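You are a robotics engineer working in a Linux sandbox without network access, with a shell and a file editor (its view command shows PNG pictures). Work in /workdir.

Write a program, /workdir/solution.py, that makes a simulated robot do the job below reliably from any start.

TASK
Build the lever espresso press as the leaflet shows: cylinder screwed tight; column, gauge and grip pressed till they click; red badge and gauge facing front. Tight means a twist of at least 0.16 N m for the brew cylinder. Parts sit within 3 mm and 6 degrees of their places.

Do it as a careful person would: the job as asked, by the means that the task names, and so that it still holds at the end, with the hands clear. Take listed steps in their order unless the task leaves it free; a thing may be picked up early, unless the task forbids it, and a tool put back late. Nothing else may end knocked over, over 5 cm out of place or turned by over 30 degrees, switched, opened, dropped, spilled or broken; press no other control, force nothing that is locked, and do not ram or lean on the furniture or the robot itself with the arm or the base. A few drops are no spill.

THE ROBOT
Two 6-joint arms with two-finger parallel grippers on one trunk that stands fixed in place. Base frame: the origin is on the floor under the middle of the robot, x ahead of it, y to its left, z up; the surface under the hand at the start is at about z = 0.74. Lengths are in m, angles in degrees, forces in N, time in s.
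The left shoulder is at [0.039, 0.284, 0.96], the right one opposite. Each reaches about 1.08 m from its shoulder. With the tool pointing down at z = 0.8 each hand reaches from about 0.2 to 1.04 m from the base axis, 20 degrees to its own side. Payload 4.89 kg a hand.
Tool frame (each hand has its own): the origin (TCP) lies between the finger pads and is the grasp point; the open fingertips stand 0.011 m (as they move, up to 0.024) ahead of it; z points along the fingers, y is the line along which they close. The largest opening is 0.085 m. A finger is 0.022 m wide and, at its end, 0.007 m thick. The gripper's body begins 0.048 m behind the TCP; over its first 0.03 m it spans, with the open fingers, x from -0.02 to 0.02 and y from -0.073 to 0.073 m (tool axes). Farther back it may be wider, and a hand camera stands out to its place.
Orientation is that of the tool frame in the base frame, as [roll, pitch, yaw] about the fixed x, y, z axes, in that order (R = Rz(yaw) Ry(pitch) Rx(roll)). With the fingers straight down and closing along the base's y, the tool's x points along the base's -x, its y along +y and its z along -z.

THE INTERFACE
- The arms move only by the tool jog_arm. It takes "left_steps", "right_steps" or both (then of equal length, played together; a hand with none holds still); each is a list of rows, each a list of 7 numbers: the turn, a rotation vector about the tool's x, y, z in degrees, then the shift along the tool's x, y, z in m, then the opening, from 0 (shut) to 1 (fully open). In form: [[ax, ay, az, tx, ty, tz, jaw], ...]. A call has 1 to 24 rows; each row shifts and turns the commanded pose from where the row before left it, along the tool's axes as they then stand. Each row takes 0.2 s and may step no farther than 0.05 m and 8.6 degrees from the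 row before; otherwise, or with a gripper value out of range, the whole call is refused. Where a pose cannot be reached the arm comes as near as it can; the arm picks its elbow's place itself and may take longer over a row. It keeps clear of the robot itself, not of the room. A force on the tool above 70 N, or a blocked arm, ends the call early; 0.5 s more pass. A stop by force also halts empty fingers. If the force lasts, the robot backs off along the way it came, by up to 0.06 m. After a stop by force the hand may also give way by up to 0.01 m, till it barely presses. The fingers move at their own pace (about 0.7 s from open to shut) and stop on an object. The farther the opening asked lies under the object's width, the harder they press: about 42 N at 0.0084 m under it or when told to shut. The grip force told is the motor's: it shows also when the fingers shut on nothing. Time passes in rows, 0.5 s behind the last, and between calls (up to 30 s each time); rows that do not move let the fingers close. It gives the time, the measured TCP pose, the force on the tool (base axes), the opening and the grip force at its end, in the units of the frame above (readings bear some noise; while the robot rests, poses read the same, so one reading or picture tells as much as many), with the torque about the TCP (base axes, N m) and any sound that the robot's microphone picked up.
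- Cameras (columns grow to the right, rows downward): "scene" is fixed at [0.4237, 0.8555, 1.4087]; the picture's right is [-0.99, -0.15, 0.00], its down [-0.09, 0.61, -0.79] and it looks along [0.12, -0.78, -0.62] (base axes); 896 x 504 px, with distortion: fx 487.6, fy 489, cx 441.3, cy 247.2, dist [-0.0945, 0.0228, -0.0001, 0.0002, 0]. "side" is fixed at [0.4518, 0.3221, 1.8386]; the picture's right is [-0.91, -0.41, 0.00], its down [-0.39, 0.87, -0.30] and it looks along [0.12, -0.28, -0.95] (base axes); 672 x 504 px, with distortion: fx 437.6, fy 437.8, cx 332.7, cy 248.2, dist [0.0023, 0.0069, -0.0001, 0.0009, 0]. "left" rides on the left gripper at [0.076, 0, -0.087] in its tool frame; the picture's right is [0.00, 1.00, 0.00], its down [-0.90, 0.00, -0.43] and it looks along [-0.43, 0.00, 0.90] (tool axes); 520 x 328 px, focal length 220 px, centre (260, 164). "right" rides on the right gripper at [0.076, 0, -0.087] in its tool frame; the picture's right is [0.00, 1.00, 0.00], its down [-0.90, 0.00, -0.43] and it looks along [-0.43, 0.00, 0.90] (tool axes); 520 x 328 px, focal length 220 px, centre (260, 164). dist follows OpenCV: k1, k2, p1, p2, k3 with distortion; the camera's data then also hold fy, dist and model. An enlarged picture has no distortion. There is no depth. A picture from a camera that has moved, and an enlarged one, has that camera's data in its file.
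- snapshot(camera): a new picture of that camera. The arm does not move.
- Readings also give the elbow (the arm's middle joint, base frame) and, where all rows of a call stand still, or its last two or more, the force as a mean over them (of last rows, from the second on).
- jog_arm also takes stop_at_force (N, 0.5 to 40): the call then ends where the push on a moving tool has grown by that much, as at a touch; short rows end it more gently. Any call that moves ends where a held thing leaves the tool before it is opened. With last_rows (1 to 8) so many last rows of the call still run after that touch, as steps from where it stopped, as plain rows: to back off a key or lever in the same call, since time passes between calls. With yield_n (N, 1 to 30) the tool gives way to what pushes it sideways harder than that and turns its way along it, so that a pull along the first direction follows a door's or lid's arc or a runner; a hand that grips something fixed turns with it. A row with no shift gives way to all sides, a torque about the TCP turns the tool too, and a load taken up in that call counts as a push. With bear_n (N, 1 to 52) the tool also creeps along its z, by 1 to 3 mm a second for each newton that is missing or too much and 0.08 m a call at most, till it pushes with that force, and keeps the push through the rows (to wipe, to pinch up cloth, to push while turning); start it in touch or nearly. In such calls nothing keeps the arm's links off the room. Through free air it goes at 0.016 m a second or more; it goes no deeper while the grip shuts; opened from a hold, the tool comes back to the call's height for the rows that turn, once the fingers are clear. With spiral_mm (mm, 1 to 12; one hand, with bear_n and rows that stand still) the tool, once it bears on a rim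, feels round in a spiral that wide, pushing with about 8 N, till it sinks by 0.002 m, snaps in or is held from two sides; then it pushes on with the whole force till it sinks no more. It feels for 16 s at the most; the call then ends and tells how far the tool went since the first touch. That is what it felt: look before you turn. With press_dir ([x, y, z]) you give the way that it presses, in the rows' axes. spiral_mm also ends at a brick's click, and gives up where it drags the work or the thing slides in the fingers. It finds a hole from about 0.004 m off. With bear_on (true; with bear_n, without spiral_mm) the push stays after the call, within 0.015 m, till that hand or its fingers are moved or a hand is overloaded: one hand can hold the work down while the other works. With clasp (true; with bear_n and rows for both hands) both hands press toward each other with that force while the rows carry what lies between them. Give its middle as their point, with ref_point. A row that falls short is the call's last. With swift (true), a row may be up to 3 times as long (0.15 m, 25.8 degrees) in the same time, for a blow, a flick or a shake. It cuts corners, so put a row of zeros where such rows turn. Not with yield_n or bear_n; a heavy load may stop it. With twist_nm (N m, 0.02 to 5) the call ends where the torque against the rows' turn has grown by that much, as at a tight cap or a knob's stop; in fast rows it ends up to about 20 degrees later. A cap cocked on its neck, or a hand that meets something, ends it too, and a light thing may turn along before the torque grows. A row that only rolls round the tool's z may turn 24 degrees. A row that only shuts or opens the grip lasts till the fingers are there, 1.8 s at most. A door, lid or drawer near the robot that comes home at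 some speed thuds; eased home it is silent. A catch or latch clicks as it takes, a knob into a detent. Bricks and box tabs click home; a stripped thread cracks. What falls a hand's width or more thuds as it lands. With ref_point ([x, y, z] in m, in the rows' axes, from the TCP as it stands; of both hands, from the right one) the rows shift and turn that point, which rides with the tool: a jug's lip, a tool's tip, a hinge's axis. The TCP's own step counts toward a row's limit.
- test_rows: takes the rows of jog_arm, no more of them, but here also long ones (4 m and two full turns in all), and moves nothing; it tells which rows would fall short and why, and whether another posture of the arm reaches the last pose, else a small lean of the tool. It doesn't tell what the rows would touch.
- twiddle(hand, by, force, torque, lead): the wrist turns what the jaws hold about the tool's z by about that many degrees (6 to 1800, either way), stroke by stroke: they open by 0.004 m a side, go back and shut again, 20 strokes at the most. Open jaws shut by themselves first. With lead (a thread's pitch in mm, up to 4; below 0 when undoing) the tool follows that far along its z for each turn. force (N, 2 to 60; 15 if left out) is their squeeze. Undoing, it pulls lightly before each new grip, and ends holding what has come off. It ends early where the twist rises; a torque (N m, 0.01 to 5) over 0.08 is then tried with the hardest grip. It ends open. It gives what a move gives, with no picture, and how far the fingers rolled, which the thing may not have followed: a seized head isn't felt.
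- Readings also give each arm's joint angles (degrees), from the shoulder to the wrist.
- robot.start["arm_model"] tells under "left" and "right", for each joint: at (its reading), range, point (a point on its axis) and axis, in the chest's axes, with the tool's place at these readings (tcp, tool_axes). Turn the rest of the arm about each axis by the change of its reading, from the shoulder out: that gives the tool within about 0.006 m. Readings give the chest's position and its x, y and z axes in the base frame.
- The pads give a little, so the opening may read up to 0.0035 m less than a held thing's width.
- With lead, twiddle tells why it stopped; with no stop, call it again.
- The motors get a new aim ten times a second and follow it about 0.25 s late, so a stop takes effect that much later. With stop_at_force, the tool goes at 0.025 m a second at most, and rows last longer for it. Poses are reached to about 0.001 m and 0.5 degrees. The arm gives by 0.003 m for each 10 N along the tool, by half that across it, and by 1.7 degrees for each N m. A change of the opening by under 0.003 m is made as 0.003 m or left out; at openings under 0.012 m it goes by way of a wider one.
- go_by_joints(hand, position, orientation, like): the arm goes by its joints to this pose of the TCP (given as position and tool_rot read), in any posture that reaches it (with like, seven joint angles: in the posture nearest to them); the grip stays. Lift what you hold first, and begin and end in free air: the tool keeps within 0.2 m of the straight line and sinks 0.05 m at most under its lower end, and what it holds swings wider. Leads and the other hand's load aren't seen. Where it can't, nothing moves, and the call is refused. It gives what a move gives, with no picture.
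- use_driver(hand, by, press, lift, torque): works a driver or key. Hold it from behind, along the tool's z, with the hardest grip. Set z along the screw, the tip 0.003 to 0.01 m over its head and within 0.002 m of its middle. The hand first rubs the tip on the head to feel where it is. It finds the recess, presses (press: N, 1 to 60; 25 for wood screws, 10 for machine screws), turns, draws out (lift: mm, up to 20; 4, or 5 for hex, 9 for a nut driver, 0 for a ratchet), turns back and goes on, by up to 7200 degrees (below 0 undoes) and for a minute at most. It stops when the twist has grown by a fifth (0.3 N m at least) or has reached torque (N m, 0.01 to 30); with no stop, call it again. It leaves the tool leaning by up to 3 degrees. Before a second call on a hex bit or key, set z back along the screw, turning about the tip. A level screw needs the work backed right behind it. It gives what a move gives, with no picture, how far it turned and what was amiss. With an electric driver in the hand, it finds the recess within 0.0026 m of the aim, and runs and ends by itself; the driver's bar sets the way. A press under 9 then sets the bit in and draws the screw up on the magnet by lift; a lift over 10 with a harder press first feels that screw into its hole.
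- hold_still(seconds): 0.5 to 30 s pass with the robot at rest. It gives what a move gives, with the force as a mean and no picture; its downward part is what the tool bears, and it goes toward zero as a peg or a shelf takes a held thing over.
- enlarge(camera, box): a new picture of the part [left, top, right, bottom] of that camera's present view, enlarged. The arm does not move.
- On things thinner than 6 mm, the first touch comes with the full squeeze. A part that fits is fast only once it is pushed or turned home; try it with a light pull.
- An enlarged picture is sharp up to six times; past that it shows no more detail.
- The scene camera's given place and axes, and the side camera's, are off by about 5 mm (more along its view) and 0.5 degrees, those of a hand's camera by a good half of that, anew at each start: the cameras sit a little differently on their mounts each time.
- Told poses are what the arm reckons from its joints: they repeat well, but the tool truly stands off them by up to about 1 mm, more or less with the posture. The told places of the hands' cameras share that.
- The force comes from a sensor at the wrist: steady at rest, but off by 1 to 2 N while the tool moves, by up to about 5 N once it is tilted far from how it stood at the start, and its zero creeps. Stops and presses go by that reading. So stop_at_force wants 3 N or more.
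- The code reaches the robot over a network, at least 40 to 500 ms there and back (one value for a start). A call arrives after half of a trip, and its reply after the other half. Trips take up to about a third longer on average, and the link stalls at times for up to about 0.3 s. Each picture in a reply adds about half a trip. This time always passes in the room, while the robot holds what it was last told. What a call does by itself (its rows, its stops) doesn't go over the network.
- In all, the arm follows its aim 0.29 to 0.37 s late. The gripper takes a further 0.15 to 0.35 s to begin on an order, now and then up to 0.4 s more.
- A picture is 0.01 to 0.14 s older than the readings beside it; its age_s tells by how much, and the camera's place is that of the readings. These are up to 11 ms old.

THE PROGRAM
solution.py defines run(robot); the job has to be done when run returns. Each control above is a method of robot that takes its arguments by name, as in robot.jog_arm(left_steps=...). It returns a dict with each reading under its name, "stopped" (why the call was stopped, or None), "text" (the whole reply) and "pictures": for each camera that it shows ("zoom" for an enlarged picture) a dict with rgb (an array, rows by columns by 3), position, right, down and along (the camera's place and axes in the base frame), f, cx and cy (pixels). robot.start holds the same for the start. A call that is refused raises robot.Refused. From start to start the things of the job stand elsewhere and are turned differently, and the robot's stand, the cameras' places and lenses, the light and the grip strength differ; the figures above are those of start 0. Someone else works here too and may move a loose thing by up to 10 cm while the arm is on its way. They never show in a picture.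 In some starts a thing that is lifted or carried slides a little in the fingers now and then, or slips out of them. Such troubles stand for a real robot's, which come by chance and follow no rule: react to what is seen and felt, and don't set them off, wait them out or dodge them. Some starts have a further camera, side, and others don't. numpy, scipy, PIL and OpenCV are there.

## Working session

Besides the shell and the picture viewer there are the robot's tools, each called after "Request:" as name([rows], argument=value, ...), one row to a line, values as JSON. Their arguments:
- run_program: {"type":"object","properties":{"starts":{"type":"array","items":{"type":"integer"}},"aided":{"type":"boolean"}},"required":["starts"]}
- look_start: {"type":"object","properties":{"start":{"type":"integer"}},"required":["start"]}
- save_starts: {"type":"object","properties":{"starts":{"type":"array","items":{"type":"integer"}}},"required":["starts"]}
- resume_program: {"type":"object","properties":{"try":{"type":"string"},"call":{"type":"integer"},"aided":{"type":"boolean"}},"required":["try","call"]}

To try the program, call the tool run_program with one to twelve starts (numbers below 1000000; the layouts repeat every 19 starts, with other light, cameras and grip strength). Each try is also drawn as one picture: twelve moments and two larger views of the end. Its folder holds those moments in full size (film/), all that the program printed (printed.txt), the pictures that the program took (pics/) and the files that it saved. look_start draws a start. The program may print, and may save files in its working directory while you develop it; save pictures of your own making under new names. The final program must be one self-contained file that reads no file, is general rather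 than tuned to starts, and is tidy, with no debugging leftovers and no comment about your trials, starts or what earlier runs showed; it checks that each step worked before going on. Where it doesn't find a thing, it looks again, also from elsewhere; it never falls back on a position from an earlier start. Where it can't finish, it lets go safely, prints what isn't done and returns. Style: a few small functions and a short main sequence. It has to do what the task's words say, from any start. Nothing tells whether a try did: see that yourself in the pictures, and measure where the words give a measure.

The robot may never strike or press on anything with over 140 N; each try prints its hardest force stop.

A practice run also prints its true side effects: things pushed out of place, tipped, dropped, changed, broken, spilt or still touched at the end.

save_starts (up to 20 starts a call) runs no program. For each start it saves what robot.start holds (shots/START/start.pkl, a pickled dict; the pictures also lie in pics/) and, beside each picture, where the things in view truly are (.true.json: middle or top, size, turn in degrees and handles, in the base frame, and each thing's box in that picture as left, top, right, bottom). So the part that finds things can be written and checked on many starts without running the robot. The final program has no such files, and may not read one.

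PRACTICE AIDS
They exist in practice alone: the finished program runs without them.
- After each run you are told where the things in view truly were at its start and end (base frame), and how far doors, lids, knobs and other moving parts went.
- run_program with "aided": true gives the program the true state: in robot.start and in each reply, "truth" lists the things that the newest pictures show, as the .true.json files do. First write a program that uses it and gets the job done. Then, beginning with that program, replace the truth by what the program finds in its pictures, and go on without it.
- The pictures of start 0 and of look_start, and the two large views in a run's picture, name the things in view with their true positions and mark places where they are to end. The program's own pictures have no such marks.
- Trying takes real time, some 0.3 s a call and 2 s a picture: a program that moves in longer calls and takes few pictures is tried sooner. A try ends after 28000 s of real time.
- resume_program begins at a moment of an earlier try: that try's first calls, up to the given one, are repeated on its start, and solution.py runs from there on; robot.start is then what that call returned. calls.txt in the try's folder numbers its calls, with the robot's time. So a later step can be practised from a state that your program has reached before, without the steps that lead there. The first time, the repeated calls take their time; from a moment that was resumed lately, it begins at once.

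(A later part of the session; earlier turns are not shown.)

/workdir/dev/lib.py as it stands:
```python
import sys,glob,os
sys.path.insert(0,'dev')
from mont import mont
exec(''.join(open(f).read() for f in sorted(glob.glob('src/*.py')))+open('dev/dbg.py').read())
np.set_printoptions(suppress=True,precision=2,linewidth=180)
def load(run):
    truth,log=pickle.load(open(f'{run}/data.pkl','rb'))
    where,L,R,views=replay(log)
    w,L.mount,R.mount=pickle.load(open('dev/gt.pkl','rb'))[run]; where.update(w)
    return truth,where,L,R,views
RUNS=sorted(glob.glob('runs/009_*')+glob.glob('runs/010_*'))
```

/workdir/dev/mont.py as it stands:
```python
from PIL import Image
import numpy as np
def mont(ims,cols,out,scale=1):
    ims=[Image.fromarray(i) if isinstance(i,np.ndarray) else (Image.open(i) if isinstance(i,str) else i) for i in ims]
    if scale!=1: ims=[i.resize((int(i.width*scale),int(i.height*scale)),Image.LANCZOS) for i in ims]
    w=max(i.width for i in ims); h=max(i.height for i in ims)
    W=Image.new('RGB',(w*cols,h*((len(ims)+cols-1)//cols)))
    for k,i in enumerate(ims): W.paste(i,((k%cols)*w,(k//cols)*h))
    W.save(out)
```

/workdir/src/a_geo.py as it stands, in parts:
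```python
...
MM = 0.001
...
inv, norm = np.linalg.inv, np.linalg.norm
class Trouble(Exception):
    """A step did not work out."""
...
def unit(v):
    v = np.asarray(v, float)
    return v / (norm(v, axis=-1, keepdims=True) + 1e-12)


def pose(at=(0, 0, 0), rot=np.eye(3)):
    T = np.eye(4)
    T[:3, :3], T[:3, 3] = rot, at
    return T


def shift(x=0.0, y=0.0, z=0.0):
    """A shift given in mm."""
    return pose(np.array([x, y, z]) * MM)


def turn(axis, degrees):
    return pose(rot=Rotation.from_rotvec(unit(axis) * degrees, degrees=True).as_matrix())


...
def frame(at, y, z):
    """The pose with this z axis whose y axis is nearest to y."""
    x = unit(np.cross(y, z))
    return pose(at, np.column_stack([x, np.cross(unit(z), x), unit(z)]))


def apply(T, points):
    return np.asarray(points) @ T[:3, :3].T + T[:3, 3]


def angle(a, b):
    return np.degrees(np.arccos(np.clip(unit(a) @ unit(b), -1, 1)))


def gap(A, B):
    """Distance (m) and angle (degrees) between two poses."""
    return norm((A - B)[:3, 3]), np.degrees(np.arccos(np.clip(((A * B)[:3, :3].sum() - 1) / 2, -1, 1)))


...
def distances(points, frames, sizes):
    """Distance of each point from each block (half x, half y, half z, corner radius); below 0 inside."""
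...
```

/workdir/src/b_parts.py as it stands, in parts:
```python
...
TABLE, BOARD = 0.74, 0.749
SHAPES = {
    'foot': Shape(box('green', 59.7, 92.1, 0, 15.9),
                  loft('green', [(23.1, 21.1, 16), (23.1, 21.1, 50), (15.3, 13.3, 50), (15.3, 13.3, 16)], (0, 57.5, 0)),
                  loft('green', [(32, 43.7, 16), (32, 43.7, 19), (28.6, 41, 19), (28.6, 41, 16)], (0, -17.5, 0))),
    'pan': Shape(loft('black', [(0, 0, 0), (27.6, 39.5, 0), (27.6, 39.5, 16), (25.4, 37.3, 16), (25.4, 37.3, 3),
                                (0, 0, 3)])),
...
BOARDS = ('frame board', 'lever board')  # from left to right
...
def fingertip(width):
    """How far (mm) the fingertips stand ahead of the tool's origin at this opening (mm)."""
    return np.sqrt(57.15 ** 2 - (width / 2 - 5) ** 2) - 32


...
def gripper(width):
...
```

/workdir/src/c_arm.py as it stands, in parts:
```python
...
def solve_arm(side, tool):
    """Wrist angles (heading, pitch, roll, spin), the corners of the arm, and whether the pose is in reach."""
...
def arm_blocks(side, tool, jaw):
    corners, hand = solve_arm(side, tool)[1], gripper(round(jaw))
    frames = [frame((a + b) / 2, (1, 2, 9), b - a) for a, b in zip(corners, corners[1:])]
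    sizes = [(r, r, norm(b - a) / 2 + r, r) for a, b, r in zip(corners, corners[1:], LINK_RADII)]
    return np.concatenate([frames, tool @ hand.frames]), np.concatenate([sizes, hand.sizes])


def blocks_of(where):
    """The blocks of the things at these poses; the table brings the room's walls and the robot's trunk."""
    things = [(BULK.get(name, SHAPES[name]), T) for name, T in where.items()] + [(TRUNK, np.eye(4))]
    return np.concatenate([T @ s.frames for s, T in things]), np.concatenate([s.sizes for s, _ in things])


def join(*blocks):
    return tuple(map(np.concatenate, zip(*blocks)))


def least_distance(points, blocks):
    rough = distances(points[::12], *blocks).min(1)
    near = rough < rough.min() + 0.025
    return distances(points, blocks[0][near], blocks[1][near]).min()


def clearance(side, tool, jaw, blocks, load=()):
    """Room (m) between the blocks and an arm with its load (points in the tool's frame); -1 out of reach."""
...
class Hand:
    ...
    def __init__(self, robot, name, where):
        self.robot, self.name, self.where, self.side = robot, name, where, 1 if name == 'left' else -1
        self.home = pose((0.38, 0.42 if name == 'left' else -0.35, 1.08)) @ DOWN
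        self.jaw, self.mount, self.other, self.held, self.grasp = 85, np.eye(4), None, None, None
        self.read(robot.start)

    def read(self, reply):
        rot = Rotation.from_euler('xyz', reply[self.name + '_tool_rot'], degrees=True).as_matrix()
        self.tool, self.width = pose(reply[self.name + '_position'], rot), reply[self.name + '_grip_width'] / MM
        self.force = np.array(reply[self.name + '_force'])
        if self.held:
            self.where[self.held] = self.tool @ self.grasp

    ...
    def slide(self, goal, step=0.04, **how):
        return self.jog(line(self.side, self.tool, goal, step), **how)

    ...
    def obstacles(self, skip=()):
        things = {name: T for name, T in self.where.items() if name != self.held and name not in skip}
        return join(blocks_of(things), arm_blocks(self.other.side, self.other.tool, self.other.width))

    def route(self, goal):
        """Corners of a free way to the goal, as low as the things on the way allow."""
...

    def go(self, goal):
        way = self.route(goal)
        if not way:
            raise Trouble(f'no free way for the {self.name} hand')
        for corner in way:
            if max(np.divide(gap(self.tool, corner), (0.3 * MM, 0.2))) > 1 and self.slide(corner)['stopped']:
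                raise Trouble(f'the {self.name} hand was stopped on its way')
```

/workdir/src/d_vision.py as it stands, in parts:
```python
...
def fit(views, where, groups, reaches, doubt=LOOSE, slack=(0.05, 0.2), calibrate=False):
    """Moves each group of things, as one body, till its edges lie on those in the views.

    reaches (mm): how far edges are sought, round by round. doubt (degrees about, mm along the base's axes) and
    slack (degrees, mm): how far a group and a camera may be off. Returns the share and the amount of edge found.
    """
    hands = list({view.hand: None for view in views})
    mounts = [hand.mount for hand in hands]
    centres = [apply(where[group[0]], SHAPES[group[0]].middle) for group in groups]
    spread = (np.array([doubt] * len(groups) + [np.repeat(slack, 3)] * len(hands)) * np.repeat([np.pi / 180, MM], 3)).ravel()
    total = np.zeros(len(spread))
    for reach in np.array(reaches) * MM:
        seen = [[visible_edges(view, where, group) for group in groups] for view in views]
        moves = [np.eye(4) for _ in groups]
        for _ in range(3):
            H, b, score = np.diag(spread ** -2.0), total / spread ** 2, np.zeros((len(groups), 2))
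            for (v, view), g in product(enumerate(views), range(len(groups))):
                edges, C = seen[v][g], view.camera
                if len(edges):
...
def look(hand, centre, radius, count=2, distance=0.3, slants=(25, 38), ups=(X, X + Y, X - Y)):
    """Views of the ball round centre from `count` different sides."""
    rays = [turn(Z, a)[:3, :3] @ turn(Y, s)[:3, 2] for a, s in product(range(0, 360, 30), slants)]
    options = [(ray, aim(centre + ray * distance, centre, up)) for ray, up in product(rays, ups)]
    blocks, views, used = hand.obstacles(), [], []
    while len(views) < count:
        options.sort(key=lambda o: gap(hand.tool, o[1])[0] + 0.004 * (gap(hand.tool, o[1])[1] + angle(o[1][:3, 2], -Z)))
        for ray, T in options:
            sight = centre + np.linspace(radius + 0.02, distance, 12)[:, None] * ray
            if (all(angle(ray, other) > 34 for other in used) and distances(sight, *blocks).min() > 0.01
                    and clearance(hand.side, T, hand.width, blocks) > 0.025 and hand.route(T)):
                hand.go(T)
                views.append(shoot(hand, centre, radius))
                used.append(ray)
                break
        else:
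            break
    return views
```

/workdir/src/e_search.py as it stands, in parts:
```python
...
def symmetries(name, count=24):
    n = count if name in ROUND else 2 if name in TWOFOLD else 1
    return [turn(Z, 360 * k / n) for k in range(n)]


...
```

View /workdir/start0/pics/000_side.png

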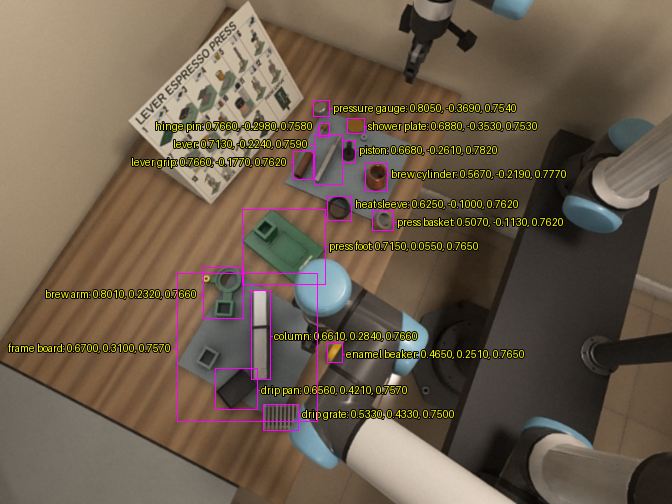

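View /workdir/start0/pics/000_scene.png

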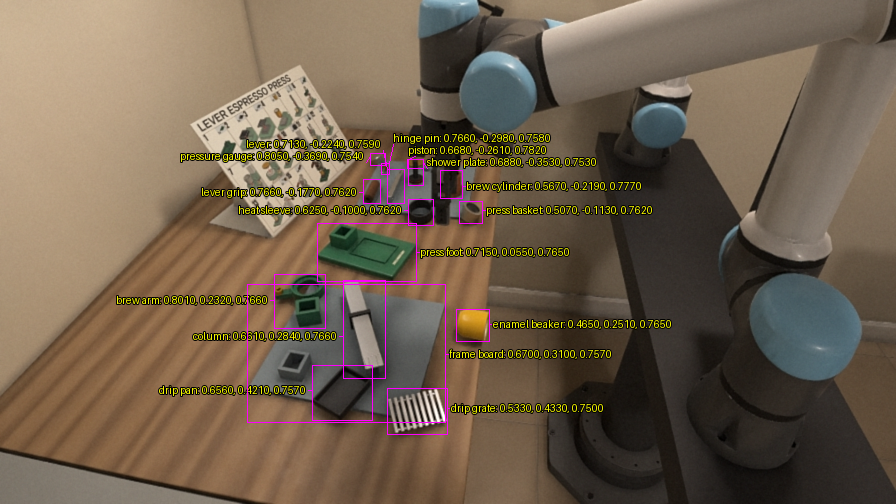

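View /workdir/leafrow0.png

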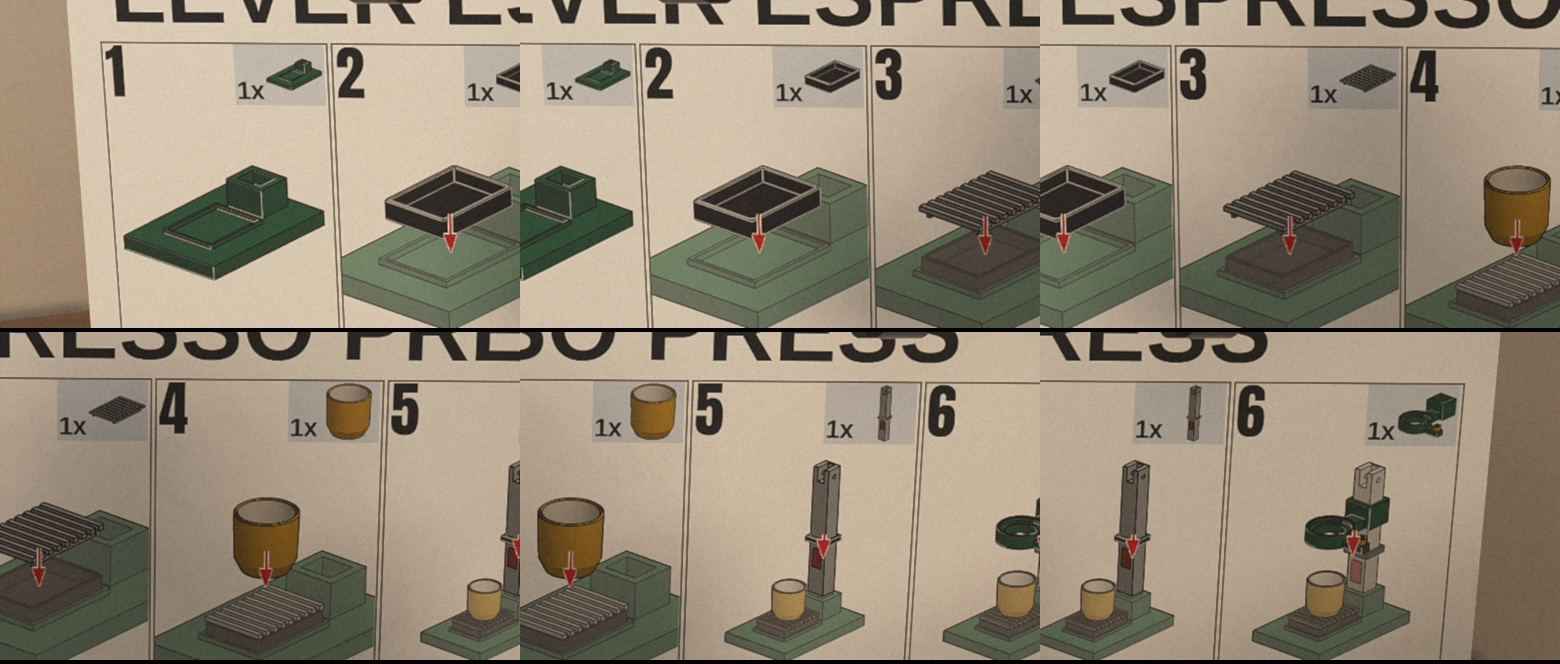

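View /workdir/leafrow1.png

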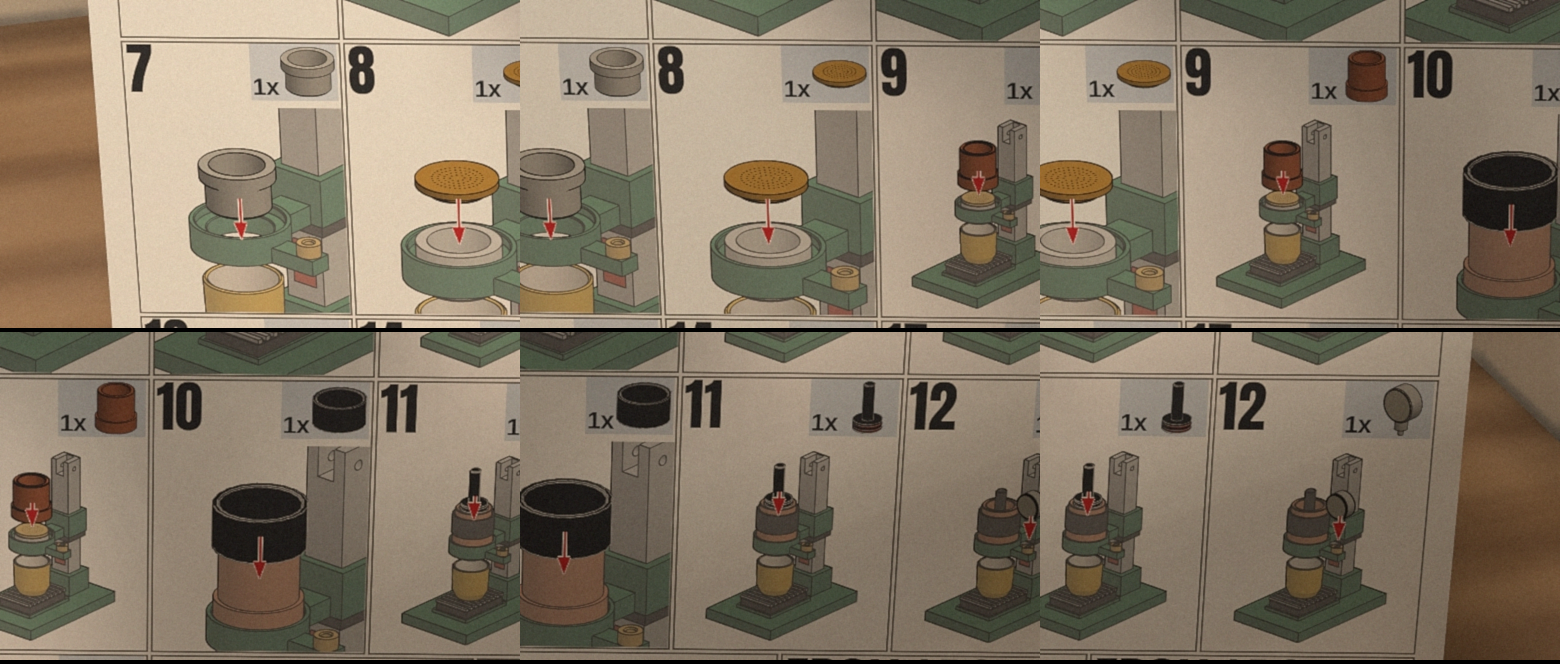

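View /workdir/leafrow2.png

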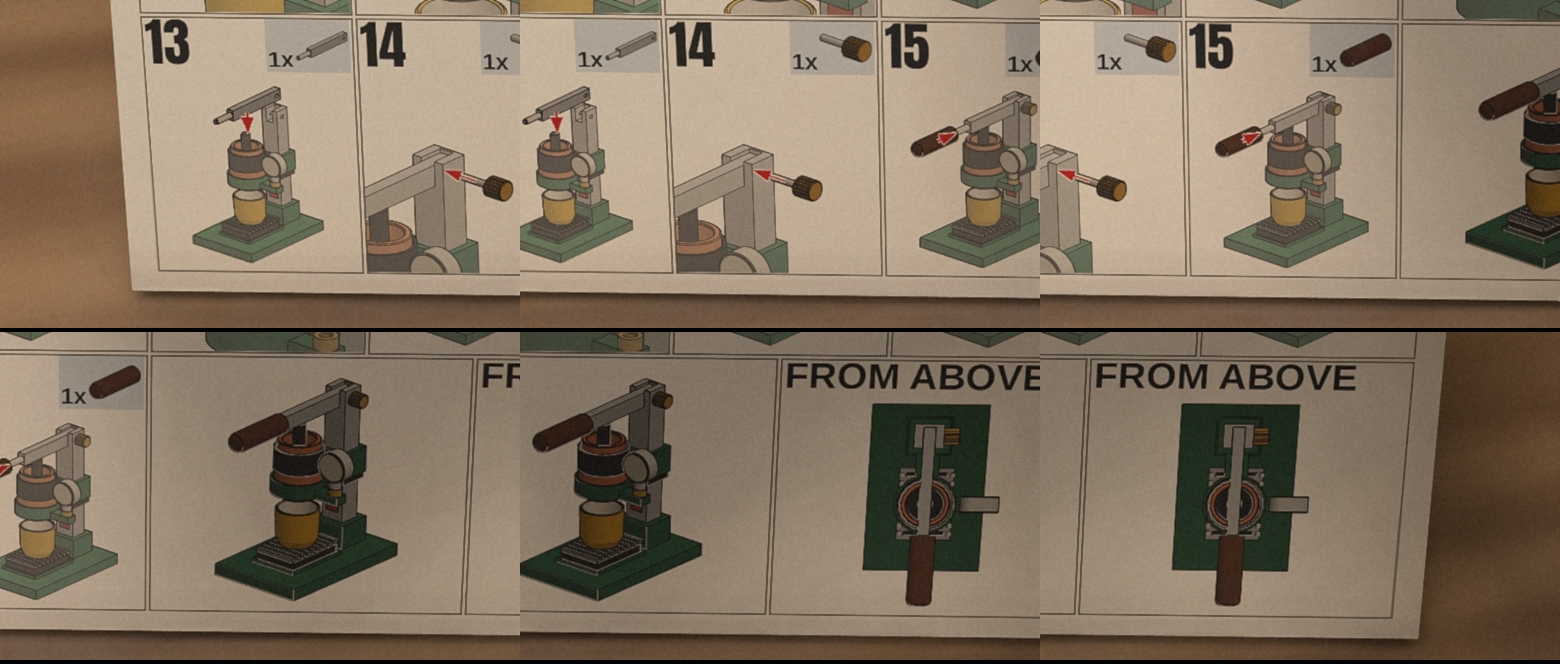

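```bash
cd /workdir && ls runs runs/010_start3 && head -12 runs/010_start3/calls.txt | cut -c1-220 && python3 - <<'E'
import pickle
t,log=pickle.load(open('runs/010_start3/data.pkl','rb'))
print(t['column']); print(log[0]['state'].keys())
E
grep -E "^start|press foot" truth_tab.txt | paste - - | cut -c1-110
```

```text
runs:
002_start0
003_start0
004_start0
005_start3
006_start4
007_start3
008_start9
009_start0
009_start7
010_start1
010_start10
010_start2
010_start3
010_start4
010_start5
010_start6
010_start8
010_start9

runs/010_start3:
calls.txt
data.pkl
film
film.png
pics
printed.txt
solution.py
1 2.4 s jog_arm
2 6.1 s jog_arm
3 6.2 s enlarge
4 8.1 s jog_arm
5 8.3 s enlarge
6 10.2 s jog_arm
7 10.3 s enlarge
8 12.7 s jog_arm
9 12.8 s enlarge
10 14.7 s jog_arm
11 14.8 s enlarge
12 16.9 s jog_arm
{'name': 'column', 'centre': [0.671, 0.33, 0.766], 'size': [0.04, 0.036, 0.21], 'yaw': 85.0, 'tilt': 94, 'foot_top_z': [0.741, 0.791]}
dict_keys(['clock', 'left_position', 'left_tool_rot', 'left_force', 'left_moment', 'left_grip_width', 'left_finger_force', 'left_joint angles', 'left_elbow', 'right_position', 'right_tool_rot', 'right_force', 'right_moment', 'right_grip_width', 'right_finger_force', 'right_joint angles', 'right_elbow'])
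start 0	   press foot       [0.715, 0.055, 0.765] [0.12, 0.185, 0.05] -104.0 0 [0.74, 0.79] 
start 1	   press foot       [0.774, 0.033, 0.765] [0.12, 0.185, 0.05] 42.0 0 [0.74, 0.79] 
start 2	   press foot       [0.705, 0.034, 0.765] [0.12, 0.185, 0.05] -107.0 0 [0.74, 0.79] 
start 3	   press foot       [0.511, 0.034, 0.765] [0.12, 0.185, 0.05] -81.0 0 [0.74, 0.79] 
start 4	   press foot       [0.657, 0.007, 0.765] [0.12, 0.185, 0.05] -114.0 0 [0.74, 0.79] 
start 5	   press foot       [0.67, 0.026, 0.765] [0.12, 0.185, 0.05] 91.0 0 [0.74, 0.79] 
start 6	   press foot       [0.761, -0.073, 0.765] [0.12, 0.185, 0.05] 1.0 0 [0.74, 0.79] 
start 7	   press foot       [0.488, -0.006, 0.765] [0.12, 0.185, 0.05] -6.0 0 [0.74, 0.79] 
start 8	   press foot       [0.603, -0.061, 0.765] [0.12, 0.185, 0.05] 57.0 0 [0.74, 0.79] 
start 9	   press foot       [0.366, 0.044, 0.765] [0.12, 0.185, 0.05] -77.0 0 [0.74, 0.79] 
start 10	   press foot       [0.555, 0.038, 0.765] [0.12, 0.185, 0.05] 171.0 0 [0.74, 0.79] 
start 11	   press foot       [0.563, 0.029, 0.765] [0.12, 0.185, 0.05] 84.0 0 [0.74, 0.79] 
start 12	   press foot       [0.595, 0.087, 0.765] [0.12, 0.185, 0.05] 84.0 0 [0.74, 0.79] 
start 13	   press foot       [0.602, -0.01, 0.765] [0.12, 0.185, 0.05] 78.0 0 [0.74, 0.79] 
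start 14	   press foot       [0.577, 0.017, 0.765] [0.12, 0.185, 0.05] 106.0 0 [0.74, 0.79] 
start 15	   press foot       [0.586, 0.027, 0.765] [0.12, 0.185, 0.05] -87.0 0 [0.74, 0.79] 
start 16	   press foot       [0.575, 0.025, 0.765] [0.12, 0.185, 0.05] -86.0 0 [0.74, 0.79] 
start 17	   press foot       [0.716, 0.042, 0.765] [0.12, 0.185, 0.05] 95.0 0 [0.74, 0.79] 
start 18	   press foot       [0.762, 0.018, 0.765] [0.12, 0.185, 0.05] -91.0 0 [0.74, 0.79] 
```

```bash
cd /workdir && python3 - <<'E'
import re
s=open('src/d_vision.py').read()
s=s.replace("""    spread = (np.array([doubt] * len(groups) + [np.repeat(slack, 3)] * len(hands)) * np.repeat([np.pi / 180, MM], 3)).ravel()
""","""    spread = np.vstack([np.broadcast_to(doubt, (len(groups), 6)), *[np.repeat(slack, 3)] * len(hands)])
    spread = (spread * np.repeat([np.pi / 180, MM], 3)).ravel()
""")
s=s.replace("""                hand.go(T)
                views.append""","""                hand.go(T, still=2)
                views.append""")
open('src/d_vision.py','w').write(s)
s=open('src/c_arm.py').read()
s=s.replace("""        self.jaw, self.mount, self.other, self.held, self.grasp = 85, np.eye(4), None, None, None
""","""        self.jaw, self.mount, self.other, self.held, self.grasp, self.bound_for = 85, np.eye(4), None, None, None, []
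""")
s=s.replace("""        return join(blocks_of(things), arm_blocks(self.other.side, self.other.tool, self.other.width))
""","""        other = self.other
        return join(blocks_of(things), *(arm_blocks(other.side, T, other.width) for T in [other.tool, *other.bound_for]))
""")
s=s.replace("""    def go(self, goal):
        way = self.route(goal)
        if not way:
            raise Trouble(f'no free way for the {self.name} hand')
        for corner in way:
            if max(np.divide(gap(self.tool, corner), (0.3 * MM, 0.2))) > 1 and self.slide(corner)['stopped']:
                raise Trouble(f'the {self.name} hand was stopped on its way')""","""    def go(self, goal, still=0):
        way = self.route(goal)
        if not way:
            raise Trouble(f'no free way for the {self.name} hand')
        for corner in way:
            if corner is goal or gap(self.tool, corner)[0] > 2 * MM or gap(self.tool, corner)[1] > 1:
                if self.slide(corner, still=still * (corner is goal))['stopped']:
                    raise Trouble(f'the {self.name} hand was stopped on its way')

    def settle(self, goal, within=0.3 * MM):
        \"\"\"Takes out what a move to the goal has left over.\"\"\"
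        for _ in range(4):
            if gap(self.tool, goal)[0] > within or gap(self.tool, goal)[1] > 0.3:
                self.slide(goal, still=2)""")
open('src/c_arm.py','w').write(s)
E
cat > src/f_plan.py <<'E'


# ---------------------------------------------------------------- how each part is held and where it goes

# The part that it sits on, its pose there, the way that it goes in (its own axes), how far it is guided (mm),
# and how far short of its place the fingers have to let go (mm).
Seat = namedtuple('Seat', 'on pose way depth drop')
SEATS = {
    'pan': Seat('foot', shift(0, -17.5, 16), -Z, 3, 0),
    'grate': Seat('pan', shift(0, 0, 11), -Z, 5, 2),
    'beaker': Seat('grate', shift(0, 0, 9), -Z, 0, 0),
    'column': Seat('foot', shift(0, 57.5, 16), -Z, 34, 0),
    'arm': Seat('column', shift(0, -75, 94), -Z, 116, 0),
    'basket': Seat('arm', shift(0, 0, -9), -Z, 22, 6),
    'plate': Seat('basket', shift(0, 0, 26), -Z, 5, 2),
    'cylinder': Seat('arm', shift(0, 0, 13), -Z, 13, 0),
    'sleeve': Seat('cylinder', shift(0, 0, 17), -Z, 39, 0),
    'piston': Seat('cylinder', shift(0, 0, 16.4), -Z, 39, 0),
    'gauge': Seat('arm', shift(56, 0, 12), -Z, 8, 0),
    'lever': Seat('column', shift(0, 9.5, 198) @ turn(X, 90), -Y, 22, 0),
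    'pin': Seat('column', shift(31, 0, 198) @ turn(Y, -90), Z, 28, 0),
    'grip': Seat('lever', shift(0, 0, 119.5), -Z, 39, 0),
}
# A point between the pads (mm), the closing axis, the width there, how far the fingertips reach past the point,
# the turns of the fingers about the closing axis away from the part's -z (degrees), and a cost.
AROUND, SLIGHT, FROM_BACK = range(-180, 180, 15), (0, -15, 15), (-90, -105, -75)
HOLDS = {
    'foot': [((0, 57.5, 35), Y, 42.2, 14, SLIGHT, 0), ((0, 57.5, 35), X, 46.2, 14, SLIGHT, 0.5)],
    'pan': [((0, y, 10), X, 55.2, 5, SLIGHT, abs(y) / 40) for y in (0, -15, 15)],
    'grate': [((0, y, 7), X, 55.6, 3.5, (0,), abs(y) / 40) for y in (0, -19, 19)],
    'beaker': [((0, 0, 37), X, 52, 11, range(0, 91, 15), 0)],
    'column': [((0, 0, z), axis, width, past, AROUND, z / 100 - 1) for z in (115, 140, 170)
               for axis, width, past in ((X, 29.8, 10), (Y, 25.6, 10))],
    'arm': [((0, 43, 8), X, 23.6, 6, SLIGHT, 0)]
           + [((0, 0, 12), np.array([0.755, s * 0.656, 0]), 65, 9, SLIGHT, 0.6) for s in (-1, 1)],
    'basket': [((0, 0, 27), X, 49.4, 3.5, (0, 15), 0)],
    'plate': [((0, 0, 7), X, 47.2, 3.5, (0,), 0)],
    'cylinder': [((0, 0, 42), X, 51.2, 12, range(0, 91, 15), 0)],
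    'sleeve': [((0, 0, 18), X, 59, 10, range(0, 91, 15), 0)],
    'piston': [((0, 0, 54), X, 14.8, 9, range(0, 91, 15), 0), ((0, 0, 30), X, 14.8, 7, range(60, 121, 15), 0)],
    'gauge': [((0, 0, 38), X, 40.2, 6, AROUND, 0), ((0, 0, 40), Y, 18, 10, range(-30, 31, 15), 0)],
    'lever': [((0, 0, z), X, 11.6, 5, FROM_BACK, abs(z - 58) / 100) for z in (58, 108)],
    'pin': [((0, 0, 3.5), X, 17.7, 4, (90,), 0)],
    'grip': [((0, 0, 40), X, 25.8, 8, (90, 75, 105), 0)],
}
Hold = namedtuple('Hold', 'pose width cost')
SPREAD = 10  # mm by which the fingers open wider than a part


@lru_cache(None)
def holds(name):
    """The tool's poses in a part's frame at which only the pads touch it."""
    found = []
    for point, closing, width, past, turns, cost in HOLDS[name]:
        for degrees, sign in product(turns, (1, -1)):
            z, hand = -turn(closing, degrees)[:3, 2], gripper(round(width + 4))
            G = frame((point + z * (past - fingertip(width))) * MM, sign * closing, z)
            if distances(apply(inv(G), SHAPES[name].hull), hand.frames, hand.sizes).min() > 1.2 * MM:
                found.append(Hold(G, width, cost))
    return found


def seat_of(where, name):
    return where[SEATS[name].on] @ SEATS[name].pose


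def short_of(seat, name, distance):
    """A part's pose this far (mm) before its seat."""
    return seat @ shift(*-SEATS[name].way * distance)


def cheapest(options, surcharge):
    """The (cost, option) that is least once each option's surcharge is added; the option is None if none will do."""
    best = np.inf, None
    for cost, option in sorted(options, key=lambda o: o[0]):
        if cost >= best[0]:
            break
        best = min(best, (cost + surcharge(option), option), key=lambda o: o[0])
    return best


def strain(side, tool):
    """The cost of a posture: upright, near and with the wrist unwound is best."""
    wrist, corners, ok = solve_arm(side, tool)
    lean, stretch = angle(tool[:3, 2], -Z), norm(corners[-1] - corners[0])
    return (lean / 50) ** 2 + (wrist[3] / 5) ** 2 + 5 * max(stretch - 0.65, 0) if ok and lean < 80 else np.inf


class Site:
    """A place where one hand takes a part from or puts it into; tells the best way for each hold."""

    def __init__(self, hand, name, T, seated=False):
        self.side, self.name, self.T, self.seated, self.known = hand.side, name, T, seated, {}
        things = {other: P for other, P in hand.where.items() if other != name}
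        sunk = {other: shift(z=-5) @ P if other in ('table', *BOARDS) else P for other, P in things.items()}
        self.blocks, self.loose = blocks_of(things), blocks_of(sunk)

    def surcharge(self, tool, width):
        stations = [(tool, width, self.blocks), (tool, width + SPREAD, self.loose),
                    (tool @ shift(z=-15), width + SPREAD, self.loose), (tool @ shift(z=-40), width + SPREAD, self.loose)]
        if self.seated:
            out = short_of(self.T, self.name, SEATS[self.name].depth + 20) @ inv(self.T)
            stations.append((out @ tool, width, self.loose))
        rooms = []
        for T, jaw, blocks in stations:
            rooms.append(clearance(self.side, T, min(jaw, 85), blocks) / MM)
            if rooms[-1] < 0.3:
                return np.inf
        return 0.08 * max(6 - min(rooms[1:]), 0) ** 2 * (0.2 if self.seated else 1)

    def best(self, k):
        """The cost and the tool's pose of the best way to have the part here in hold number k."""
        if k not in self.known:
            hold = holds(self.name)[k]
            self.known[k] = cheapest(self.options(k), lambda tool: self.surcharge(tool, hold.width))
        return self.known[k]

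    def options(self, k):
        tools = [self.T @ S @ holds(self.name)[k].pose for S in symmetries(self.name)]
        return [(strain(self.side, tool), tool) for tool in tools]


def direct_plan(hands, name, goal):
    """The hand, the hold and the tool's poses at both ends for the easiest way to bring a part to the goal."""
    sites = {hand: (Site(hand, name, hand.where[name]), Site(hand, name, goal, name in SEATS)) for hand in hands}
    floor = {(hand, k): hold.cost + sum(min(cost for cost, _ in site.options(k)) for site in sites[hand])
             for hand, (k, hold) in product(hands, enumerate(holds(name)))}

    def surcharge(option):
        (hand, k), cost = option, holds(name)[option[1]].cost - floor[option]
        for site in sites[hand][::-1]:
            cost += site.best(k)[0] if cost < np.inf else 0
        return cost
    cost, option = cheapest([(cost, option) for option, cost in floor.items()], surcharge)
    if option:
        hand, k = option
        return cost, hand, holds(name)[k], *(site.best(k)[1] for site in sites[hand])
E
sed -i '1i from collections import namedtuple' src/a_geo.py
cat > dev/plan.py <<'E'
exec(open('dev/lib.py').read())
for run in RUNS[int(sys.argv[1])::2]:
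    truth,where,L,R,views=load(run); out=[]
    n=int(run.split('start')[1]); tc={0:(.84,.01),1:(.89,.01),2:(.89,.01),3:(.75,.01),4:(.85,0),5:(.84,0),6:(.89,-.09),7:(.69,-.04),8:(.8,-.09),9:(.6,.01),10:(.7,.01)}[n]
    where['table']=pose((*tc,TABLE))@turn(Z,-90)
    if 'leaflet' in truth: t=truth['leaflet']; where['leaflet']=pose((*t['centre'][:2],TABLE))@turn(Z,t['yaw'])@shift(0,-96,0)
    y=(where['frame board'][1,3]+where['lever board'][1,3])/2
    for name in ['foot',*SEATS]:
        t0=time.time()
        goal=short_of(seat_of(where,name),name,SEATS[name].drop) if name!='foot' else pose((np.clip(tc[0]-.4+.12,.5,1),y,TABLE))@turn(Z,-90)
        p=direct_plan((L,R),name,goal)
        out.append(f"{name[:4]}:"+(f"{p[1].name[0]}{p[0]:.1f}({angle(p[3][:3,2],-Z):.0f},{angle(p[4][:3,2],-Z):.0f})" if p else 'NONE')+(f"[{time.time()-t0:.0f}s]" if time.time()-t0>2 else ''))
        where[name]=seat_of(where,name) if name!='foot' else goal
    print(n,*out,flush=True)
E
export OMP_NUM_THREADS=1 OPENBLAS_NUM_THREADS=1
python3 -c "
exec(open('dev/lib.py').read())
print({n:len(holds(n)) for n in HOLDS})"
python3 dev/plan.py 0 > /tmp/a & python3 dev/plan.py 1; wait; cat /tmp/a
```

```text
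{'foot': 12, 'pan': 18, 'grate': 6, 'beaker': 14, 'column': 164, 'arm': 14, 'basket': 4, 'plate': 2, 'cylinder': 14, 'sleeve': 14, 'piston': 22, 'gauge': 58, 'lever': 12, 'pin': 2, 'grip': 6}
7 foot:l0.1(0,0) pan:l0.1(1,0) grat:NONE beak:l0.0(1,0) colu:l3.4(41,45) arm:l0.9(6,0) bask:r0.2(0,0) plat:r0.0(0,0) cyli:r0.0(0,0) slee:r0.0(0,0) pist:NONE gaug:NONE leve:r0.1(1,0) pin:r0.5(5,0) grip:r0.1(3,0)
10 foot:r0.1(0,0) pan:l0.1(10,0) grat:l0.0(0,0) beak:l1.6(44,45) colu:NONE arm:l0.6(0,0) bask:r0.2(1,0) plat:r0.0(1,0) cyli:r0.1(7,15) slee:r0.0(0,0) pist:r0.0(0,0) gaug:NONE leve:r0.2(1,0) pin:NONE grip:r0.1(1,0)
3 foot:l0.1(0,0) pan:l0.1(1,0) grat:l0.0(0,0) beak:l0.0(0,0) colu:NONE arm:l0.7(0,0) bask:r0.2(0,0) plat:NONE cyli:r0.0(0,0) slee:r0.0(0,0) pist:r0.0(0,0) gaug:NONE leve:r0.2(1,0) pin:r0.6(1,15) grip:r0.1(5,0)
5 foot:l0.4(0,0) pan:l0.0(1,0) grat:l0.0(0,0) beak:NONE colu:l2.9(51,45) arm:l1.0(15,15) bask:r0.3(0,0) plat:r0.2(0,0) cyli:r0.2(0,0) slee:r0.1(0,0) pist:r0.2(0,0) gaug:NONE leve:r0.5(15,15) pin:r1.0(1,15) grip:r0.5(4,0)
8 foot:r0.2(0,0) pan:l0.2(12,0) grat:l0.1(11,0) beak:l0.0(0,0) colu:l2.9(47,45) arm:l0.6(0,0) bask:r0.2(0,0) plat:r0.0(1,0) cyli:r0.1(15,0) slee:r0.0(0,0) pist:r0.0(0,0) gaug:NONE leve:r0.1(1,0) pin:NONE grip:r0.2(1,0)
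0 foot:l1.0(0,0) pan:l0.1(1,0) grat:l0.0(10,0) beak:l1.4(39,45) colu:l2.8(47,45) arm:l1.2(0,0) bask:l0.5(25,0) plat:r0.2(0,0) cyli:r0.1(0,0) slee:r0.1(7,15) pist:r0.2(0,0) gaug:NONE leve:r0.4(15,15) pin:r1.0(1,15) grip:r0.4(7,0)
1 foot:l0.8(15,15) pan:l0.2(12,0) grat:l0.0(0,0) beak:l0.0(0,0) colu:NONE arm:l0.7(0,0) bask:r0.5(0,0) plat:r0.3(0,0) cyli:r0.2(15,15) slee:r0.2(15,15) pist:r0.3(15,15) gaug:NONE leve:r0.9(14,15) pin:NONE grip:r0.9(1,15)
2 foot:r1.2(15,15) pan:l0.1(10,0) grat:NONE beak:l1.7(45,45) colu:NONE arm:l1.6(0,0) bask:r1.0(0,0) plat:r0.3(0,0) cyli:r0.2(10,15) slee:r0.2(15,15) pist:l3.5(36,60) gaug:NONE leve:r1.0(14,15) pin:NONE grip:r1.0(1,15)
4 foot:r0.7(15,15) pan:l0.1(1,0) grat:l0.5(0,0) beak:l0.0(0,0) colu:NONE arm:l0.9(15,15) bask:r0.3(0,0) plat:r0.2(0,0) cyli:r0.2(0,0) slee:r0.2(0,0) pist:r0.2(0,0) gaug:NONE leve:r0.4(15,15) pin:r0.9(14,15) grip:r0.4(7,0)
6 foot:r1.1(0,0) pan:l0.4(1,0) grat:l0.4(0,0) beak:r0.1(17,0) colu:NONE arm:l1.1(15,15) bask:r0.2(1,0) plat:r0.0(1,0) cyli:r0.0(0,0) slee:r0.1(0,0) pist:r0.0(0,0) gaug:NONE leve:r0.6(15,15) pin:r1.1(4,15) grip:r0.7(1,0)
9 foot:l0.1(0,0) pan:r1.2(1,0) grat:l0.5(1,0) beak:l1.6(44,45) colu:NONE arm:l0.7(0,0) bask:r0.2(0,0) plat:l0.2(1,0) cyli:l0.0(0,0) slee:r0.0(0,0) pist:NONE gaug:NONE leve:r0.2(1,0) pin:r0.5(3,15) grip:r0.1(2,0)
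```

```bash
cd /workdir && python3 - <<'E'
s=open('src/f_plan.py').read()
s=s.replace("""    'grate': [((0, y, 7), X, 55.6, 3.5, (0,), abs(y) / 40) for y in (0, -19, 19)],""",
"""    'grate': [((0, y, 7), X, 55.6, past, (0,), abs(y) / 40 + 3.5 - past) for y in (0, -19, 19) for past in (3.5, 2)],""")
s=s.replace("""    'plate': [((0, 0, 7), X, 47.2, 3.5, (0,), 0)],""","""    'plate': [((0, 0, 7), X, 47.2, past, (0,), 3.5 - past) for past in (3.5, 2)],""")
s=s.replace("""    'pin': [((0, 0, 3.5), X, 17.7, 4, (90,), 0)],""","""    'pin': [((0, 0, 3.5), X, 17.7, past, (90,), 4 - past) for past in (4, 2.5)],""")
s=s.replace("""    'column': [((0, 0, z), axis, width, past, AROUND, z / 100 - 1) for z in (115, 140, 170)
               for axis, width, past in ((X, 29.8, 10), (Y, 25.6, 10))],""",
"""    'column': [((0, 0, z), axis, width, 10, turns, cost) for axis, width in ((X, 29.8), (Y, 25.6))
               for z, turns, cost in ((115, AROUND, 0), (172, range(-45, 46, 15), 0.2))],""")
i=s.index("class Site:")
s=s[:i]+'''class Site:
    """A place where one hand takes a part from or puts it into; tells the best way for each hold."""

    def __init__(self, hand, name, T, seated=False):
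        self.side, self.name, self.T, self.seated, self.known = hand.side, name, T, seated, {}
        things = {other: P for other, P in hand.where.items() if other != name}
        sunk = {other: shift(z=-5) @ P if other in ('table', *BOARDS) else P for other, P in things.items()}
        self.blocks, self.loose = blocks_of(things), blocks_of(sunk)
        self.options = [[(strain(hand.side, T @ S @ hold.pose) + hold.cost / 2, T @ S @ hold.pose)
                         for S in symmetries(name)] for hold in holds(name)]
        self.floor = [min(cost for cost, _ in options) for options in self.options]

    def surcharge(self, tool, width):
        stations = [(tool @ shift(z=-back), min(width + SPREAD, 85)) for back in (0, 15, 40)]
        if self.seated:
            stations.append((short_of(self.T, self.name, SEATS[self.name].depth + 20) @ inv(self.T) @ tool, width))
        if clearance(self.side, tool, width, self.blocks) < 0.3 * MM:
            return np.inf
        room = min(clearance(self.side, T, jaw, self.loose) for T, jaw in stations) / MM
        return max(6 - room, 0) ** 2 * (0.02 if self.seated else 0.08) if room > 0.3 else np.inf

    def best(self, k):
        """The cost and the tool's pose of the best way to have the part here in hold number k."""
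        if k not in self.known:
            self.known[k] = cheapest(self.options[k], lambda tool: self.surcharge(tool, holds(self.name)[k].width))
        return self.known[k]


def meeting(giver, name, a, b):
    """The cost, and the tools' poses, of passing a part from hold a of this hand to hold b of the other."""
    own = gripper(round(a.width + SPREAD))
    blocks, hull = (a.pose @ own.frames, own.sizes), gripper(round(b.width + SPREAD)).hull
    room, grasp = max(((least_distance(apply(S @ b.pose, hull), blocks), S @ b.pose) for S in symmetries(name, 4)),
                      key=lambda option: option[0])
    if room < 2.5 * MM:
        return np.inf, None
    wrists = [apply(G, -0.24 * Z) for G in (a.pose, grasp)]
    across, middle = unit(wrists[0] - wrists[1]) * giver.side, (a.pose + grasp)[:3, 3] / 2
    up = sum(wrists) / 2 - middle
    pair, front = inv(frame(middle, across, up - across * (up @ across))), giver.where['table'][0, 3] - 0.4
    options = []
    for x, y, z, yaw, pitch in product((0, 0.1), (0.2, 0.05, -0.1), (0.85, 0.93, 1.03), (0, -30, 30), (0, -30)):
        T = pose((max(front + 0.1, 0.45) + x, y, z)) @ turn(Z, yaw) @ turn(Y, pitch) @ pair
        options.append((strain(giver.side, T @ a.pose) + strain(-giver.side, T @ grasp) + 3 * (z - 0.85), T))
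    things = blocks_of({other: P for other, P in giver.where.items() if other != name})
    load = [apply(inv(a.pose), SHAPES[name].hull)]

    def hindrance(T):
        free = (clearance(giver.side, T @ a.pose, a.width, things, load) > 0.03
                and clearance(-giver.side, T @ grasp, b.width, things) > 0.03
                and all(clearance(-giver.side, T @ grasp @ shift(z=-back), b.width,
                                  arm_blocks(giver.side, T @ a.pose, a.width)) > 2 * MM for back in (0, 45)))
        return 0 if free else np.inf
    cost, T = cheapest(options, hindrance)
    return cost / 4 + 0.02 * max(10 - room / MM, 0) ** 2, None if T is None else (T @ a.pose, T @ grasp)


# One hand's share in moving a part: its hold, and the tool's poses where it takes the part and where it leaves it.
Leg = namedtuple('Leg', 'hand hold start end')


def plan(hands, name, goal):
    """The legs of the easiest way to bring a part to the goal: by one hand, else passed from hand to hand."""
    source = {hand: Site(hand, name, hand.where[name]) for hand in hands}
    target = {hand: Site(hand, name, goal, name in SEATS) for hand in hands}
    known, count = {}, range(len(holds(name)))
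    options = [(hand, a, hand, a) for hand, a in product(hands, count)]
    options += [(hand, a, hand.other, b) for hand, a, b in product(hands, count, count)]

    def floor(giver, a, taker, b):
        return source[giver].floor[a] + target[taker].floor[b] + 4 * (giver is not taker)

    def surcharge(option):
        giver, a, taker, b = option
        cost = target[taker].best(b)[0] - target[taker].floor[b]
        if cost < np.inf:
            cost += source[giver].best(a)[0] - source[giver].floor[a]
        if cost < np.inf and giver is not taker:
            extra, known[option] = meeting(giver, name, holds(name)[a], holds(name)[b])
            cost += extra
        return cost
    option = cheapest([(floor(*option), option) for option in options], surcharge)[1]
    if not option:
        raise Trouble(f'no way to move the {name}')
    giver, a, taker, b = option
    start, end = source[giver].best(a)[1], target[taker].best(b)[1]
    if giver is taker:
        return [Leg(giver, holds(name)[a], start, end)]
    return [Leg(giver, holds(name)[a], start, known[option][0]), Leg(taker, holds(name)[b], known[option][1], end)]
'''
open('src/f_plan.py','w').write(s)
s=open('dev/plan.py').read()
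i=s.index("        p=direct_plan"); j=s.index("        where[name]=seat_of")
s=s[:i]+'''        try: p=plan((L,R),name,goal)
        except Trouble: p=None
        if not p or len(p)>1 or angle(p[0].start[:3,2],-Z)>20 or time.time()-t0>2: out.append(f"{name[:4]}:"+(''.join(f"{l.hand.name[0]}({angle(l.start[:3,2],-Z):.0f},{angle(l.end[:3,2],-Z):.0f})" for l in p) if p else 'NONE')+(f"[{time.time()-t0:.0f}s]" if time.time()-t0>2 else ''))
'''+s[j:]
open('dev/plan.py','w').write(s)
E
export OMP_NUM_THREADS=1 OPENBLAS_NUM_THREADS=1
timeout 500 python3 dev/plan.py 0 > /tmp/a & timeout 500 python3 dev/plan.py 1; wait; cat /tmp/a
```

```text
7 grat:NONE colu:l(41,45) pist:r(24,51)l(54,0) gaug:r(0,45)l(45,0)
10 beak:l(44,45) colu:NONE gaug:l(18,45)r(45,0)
3 colu:NONE plat:NONE gaug:r(4,45)l(45,0)
5 beak:NONE colu:l(51,45) gaug:NONE
8 colu:l(47,45) gaug:NONE pin:NONE
0 beak:l(39,45) colu:l(47,45) bask:l(25,0) gaug:NONE
1 colu:l(30,28)r(47,15)[2s] gaug:r(0,45)l(45,0)
2 grat:NONE beak:l(45,45) colu:l(17,38)r(52,15)[3s] pist:l(36,60) gaug:r(0,45)l(45,0)
4 colu:NONE gaug:r(18,60)l(60,0)
6 colu:l(50,54)r(36,45) gaug:r(1,45)l(45,0)
9 beak:l(44,45) colu:l(3,39)r(51,15)[2s] pist:r(2,51)l(54,0) gaug:r(1,45)l(45,0)
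```

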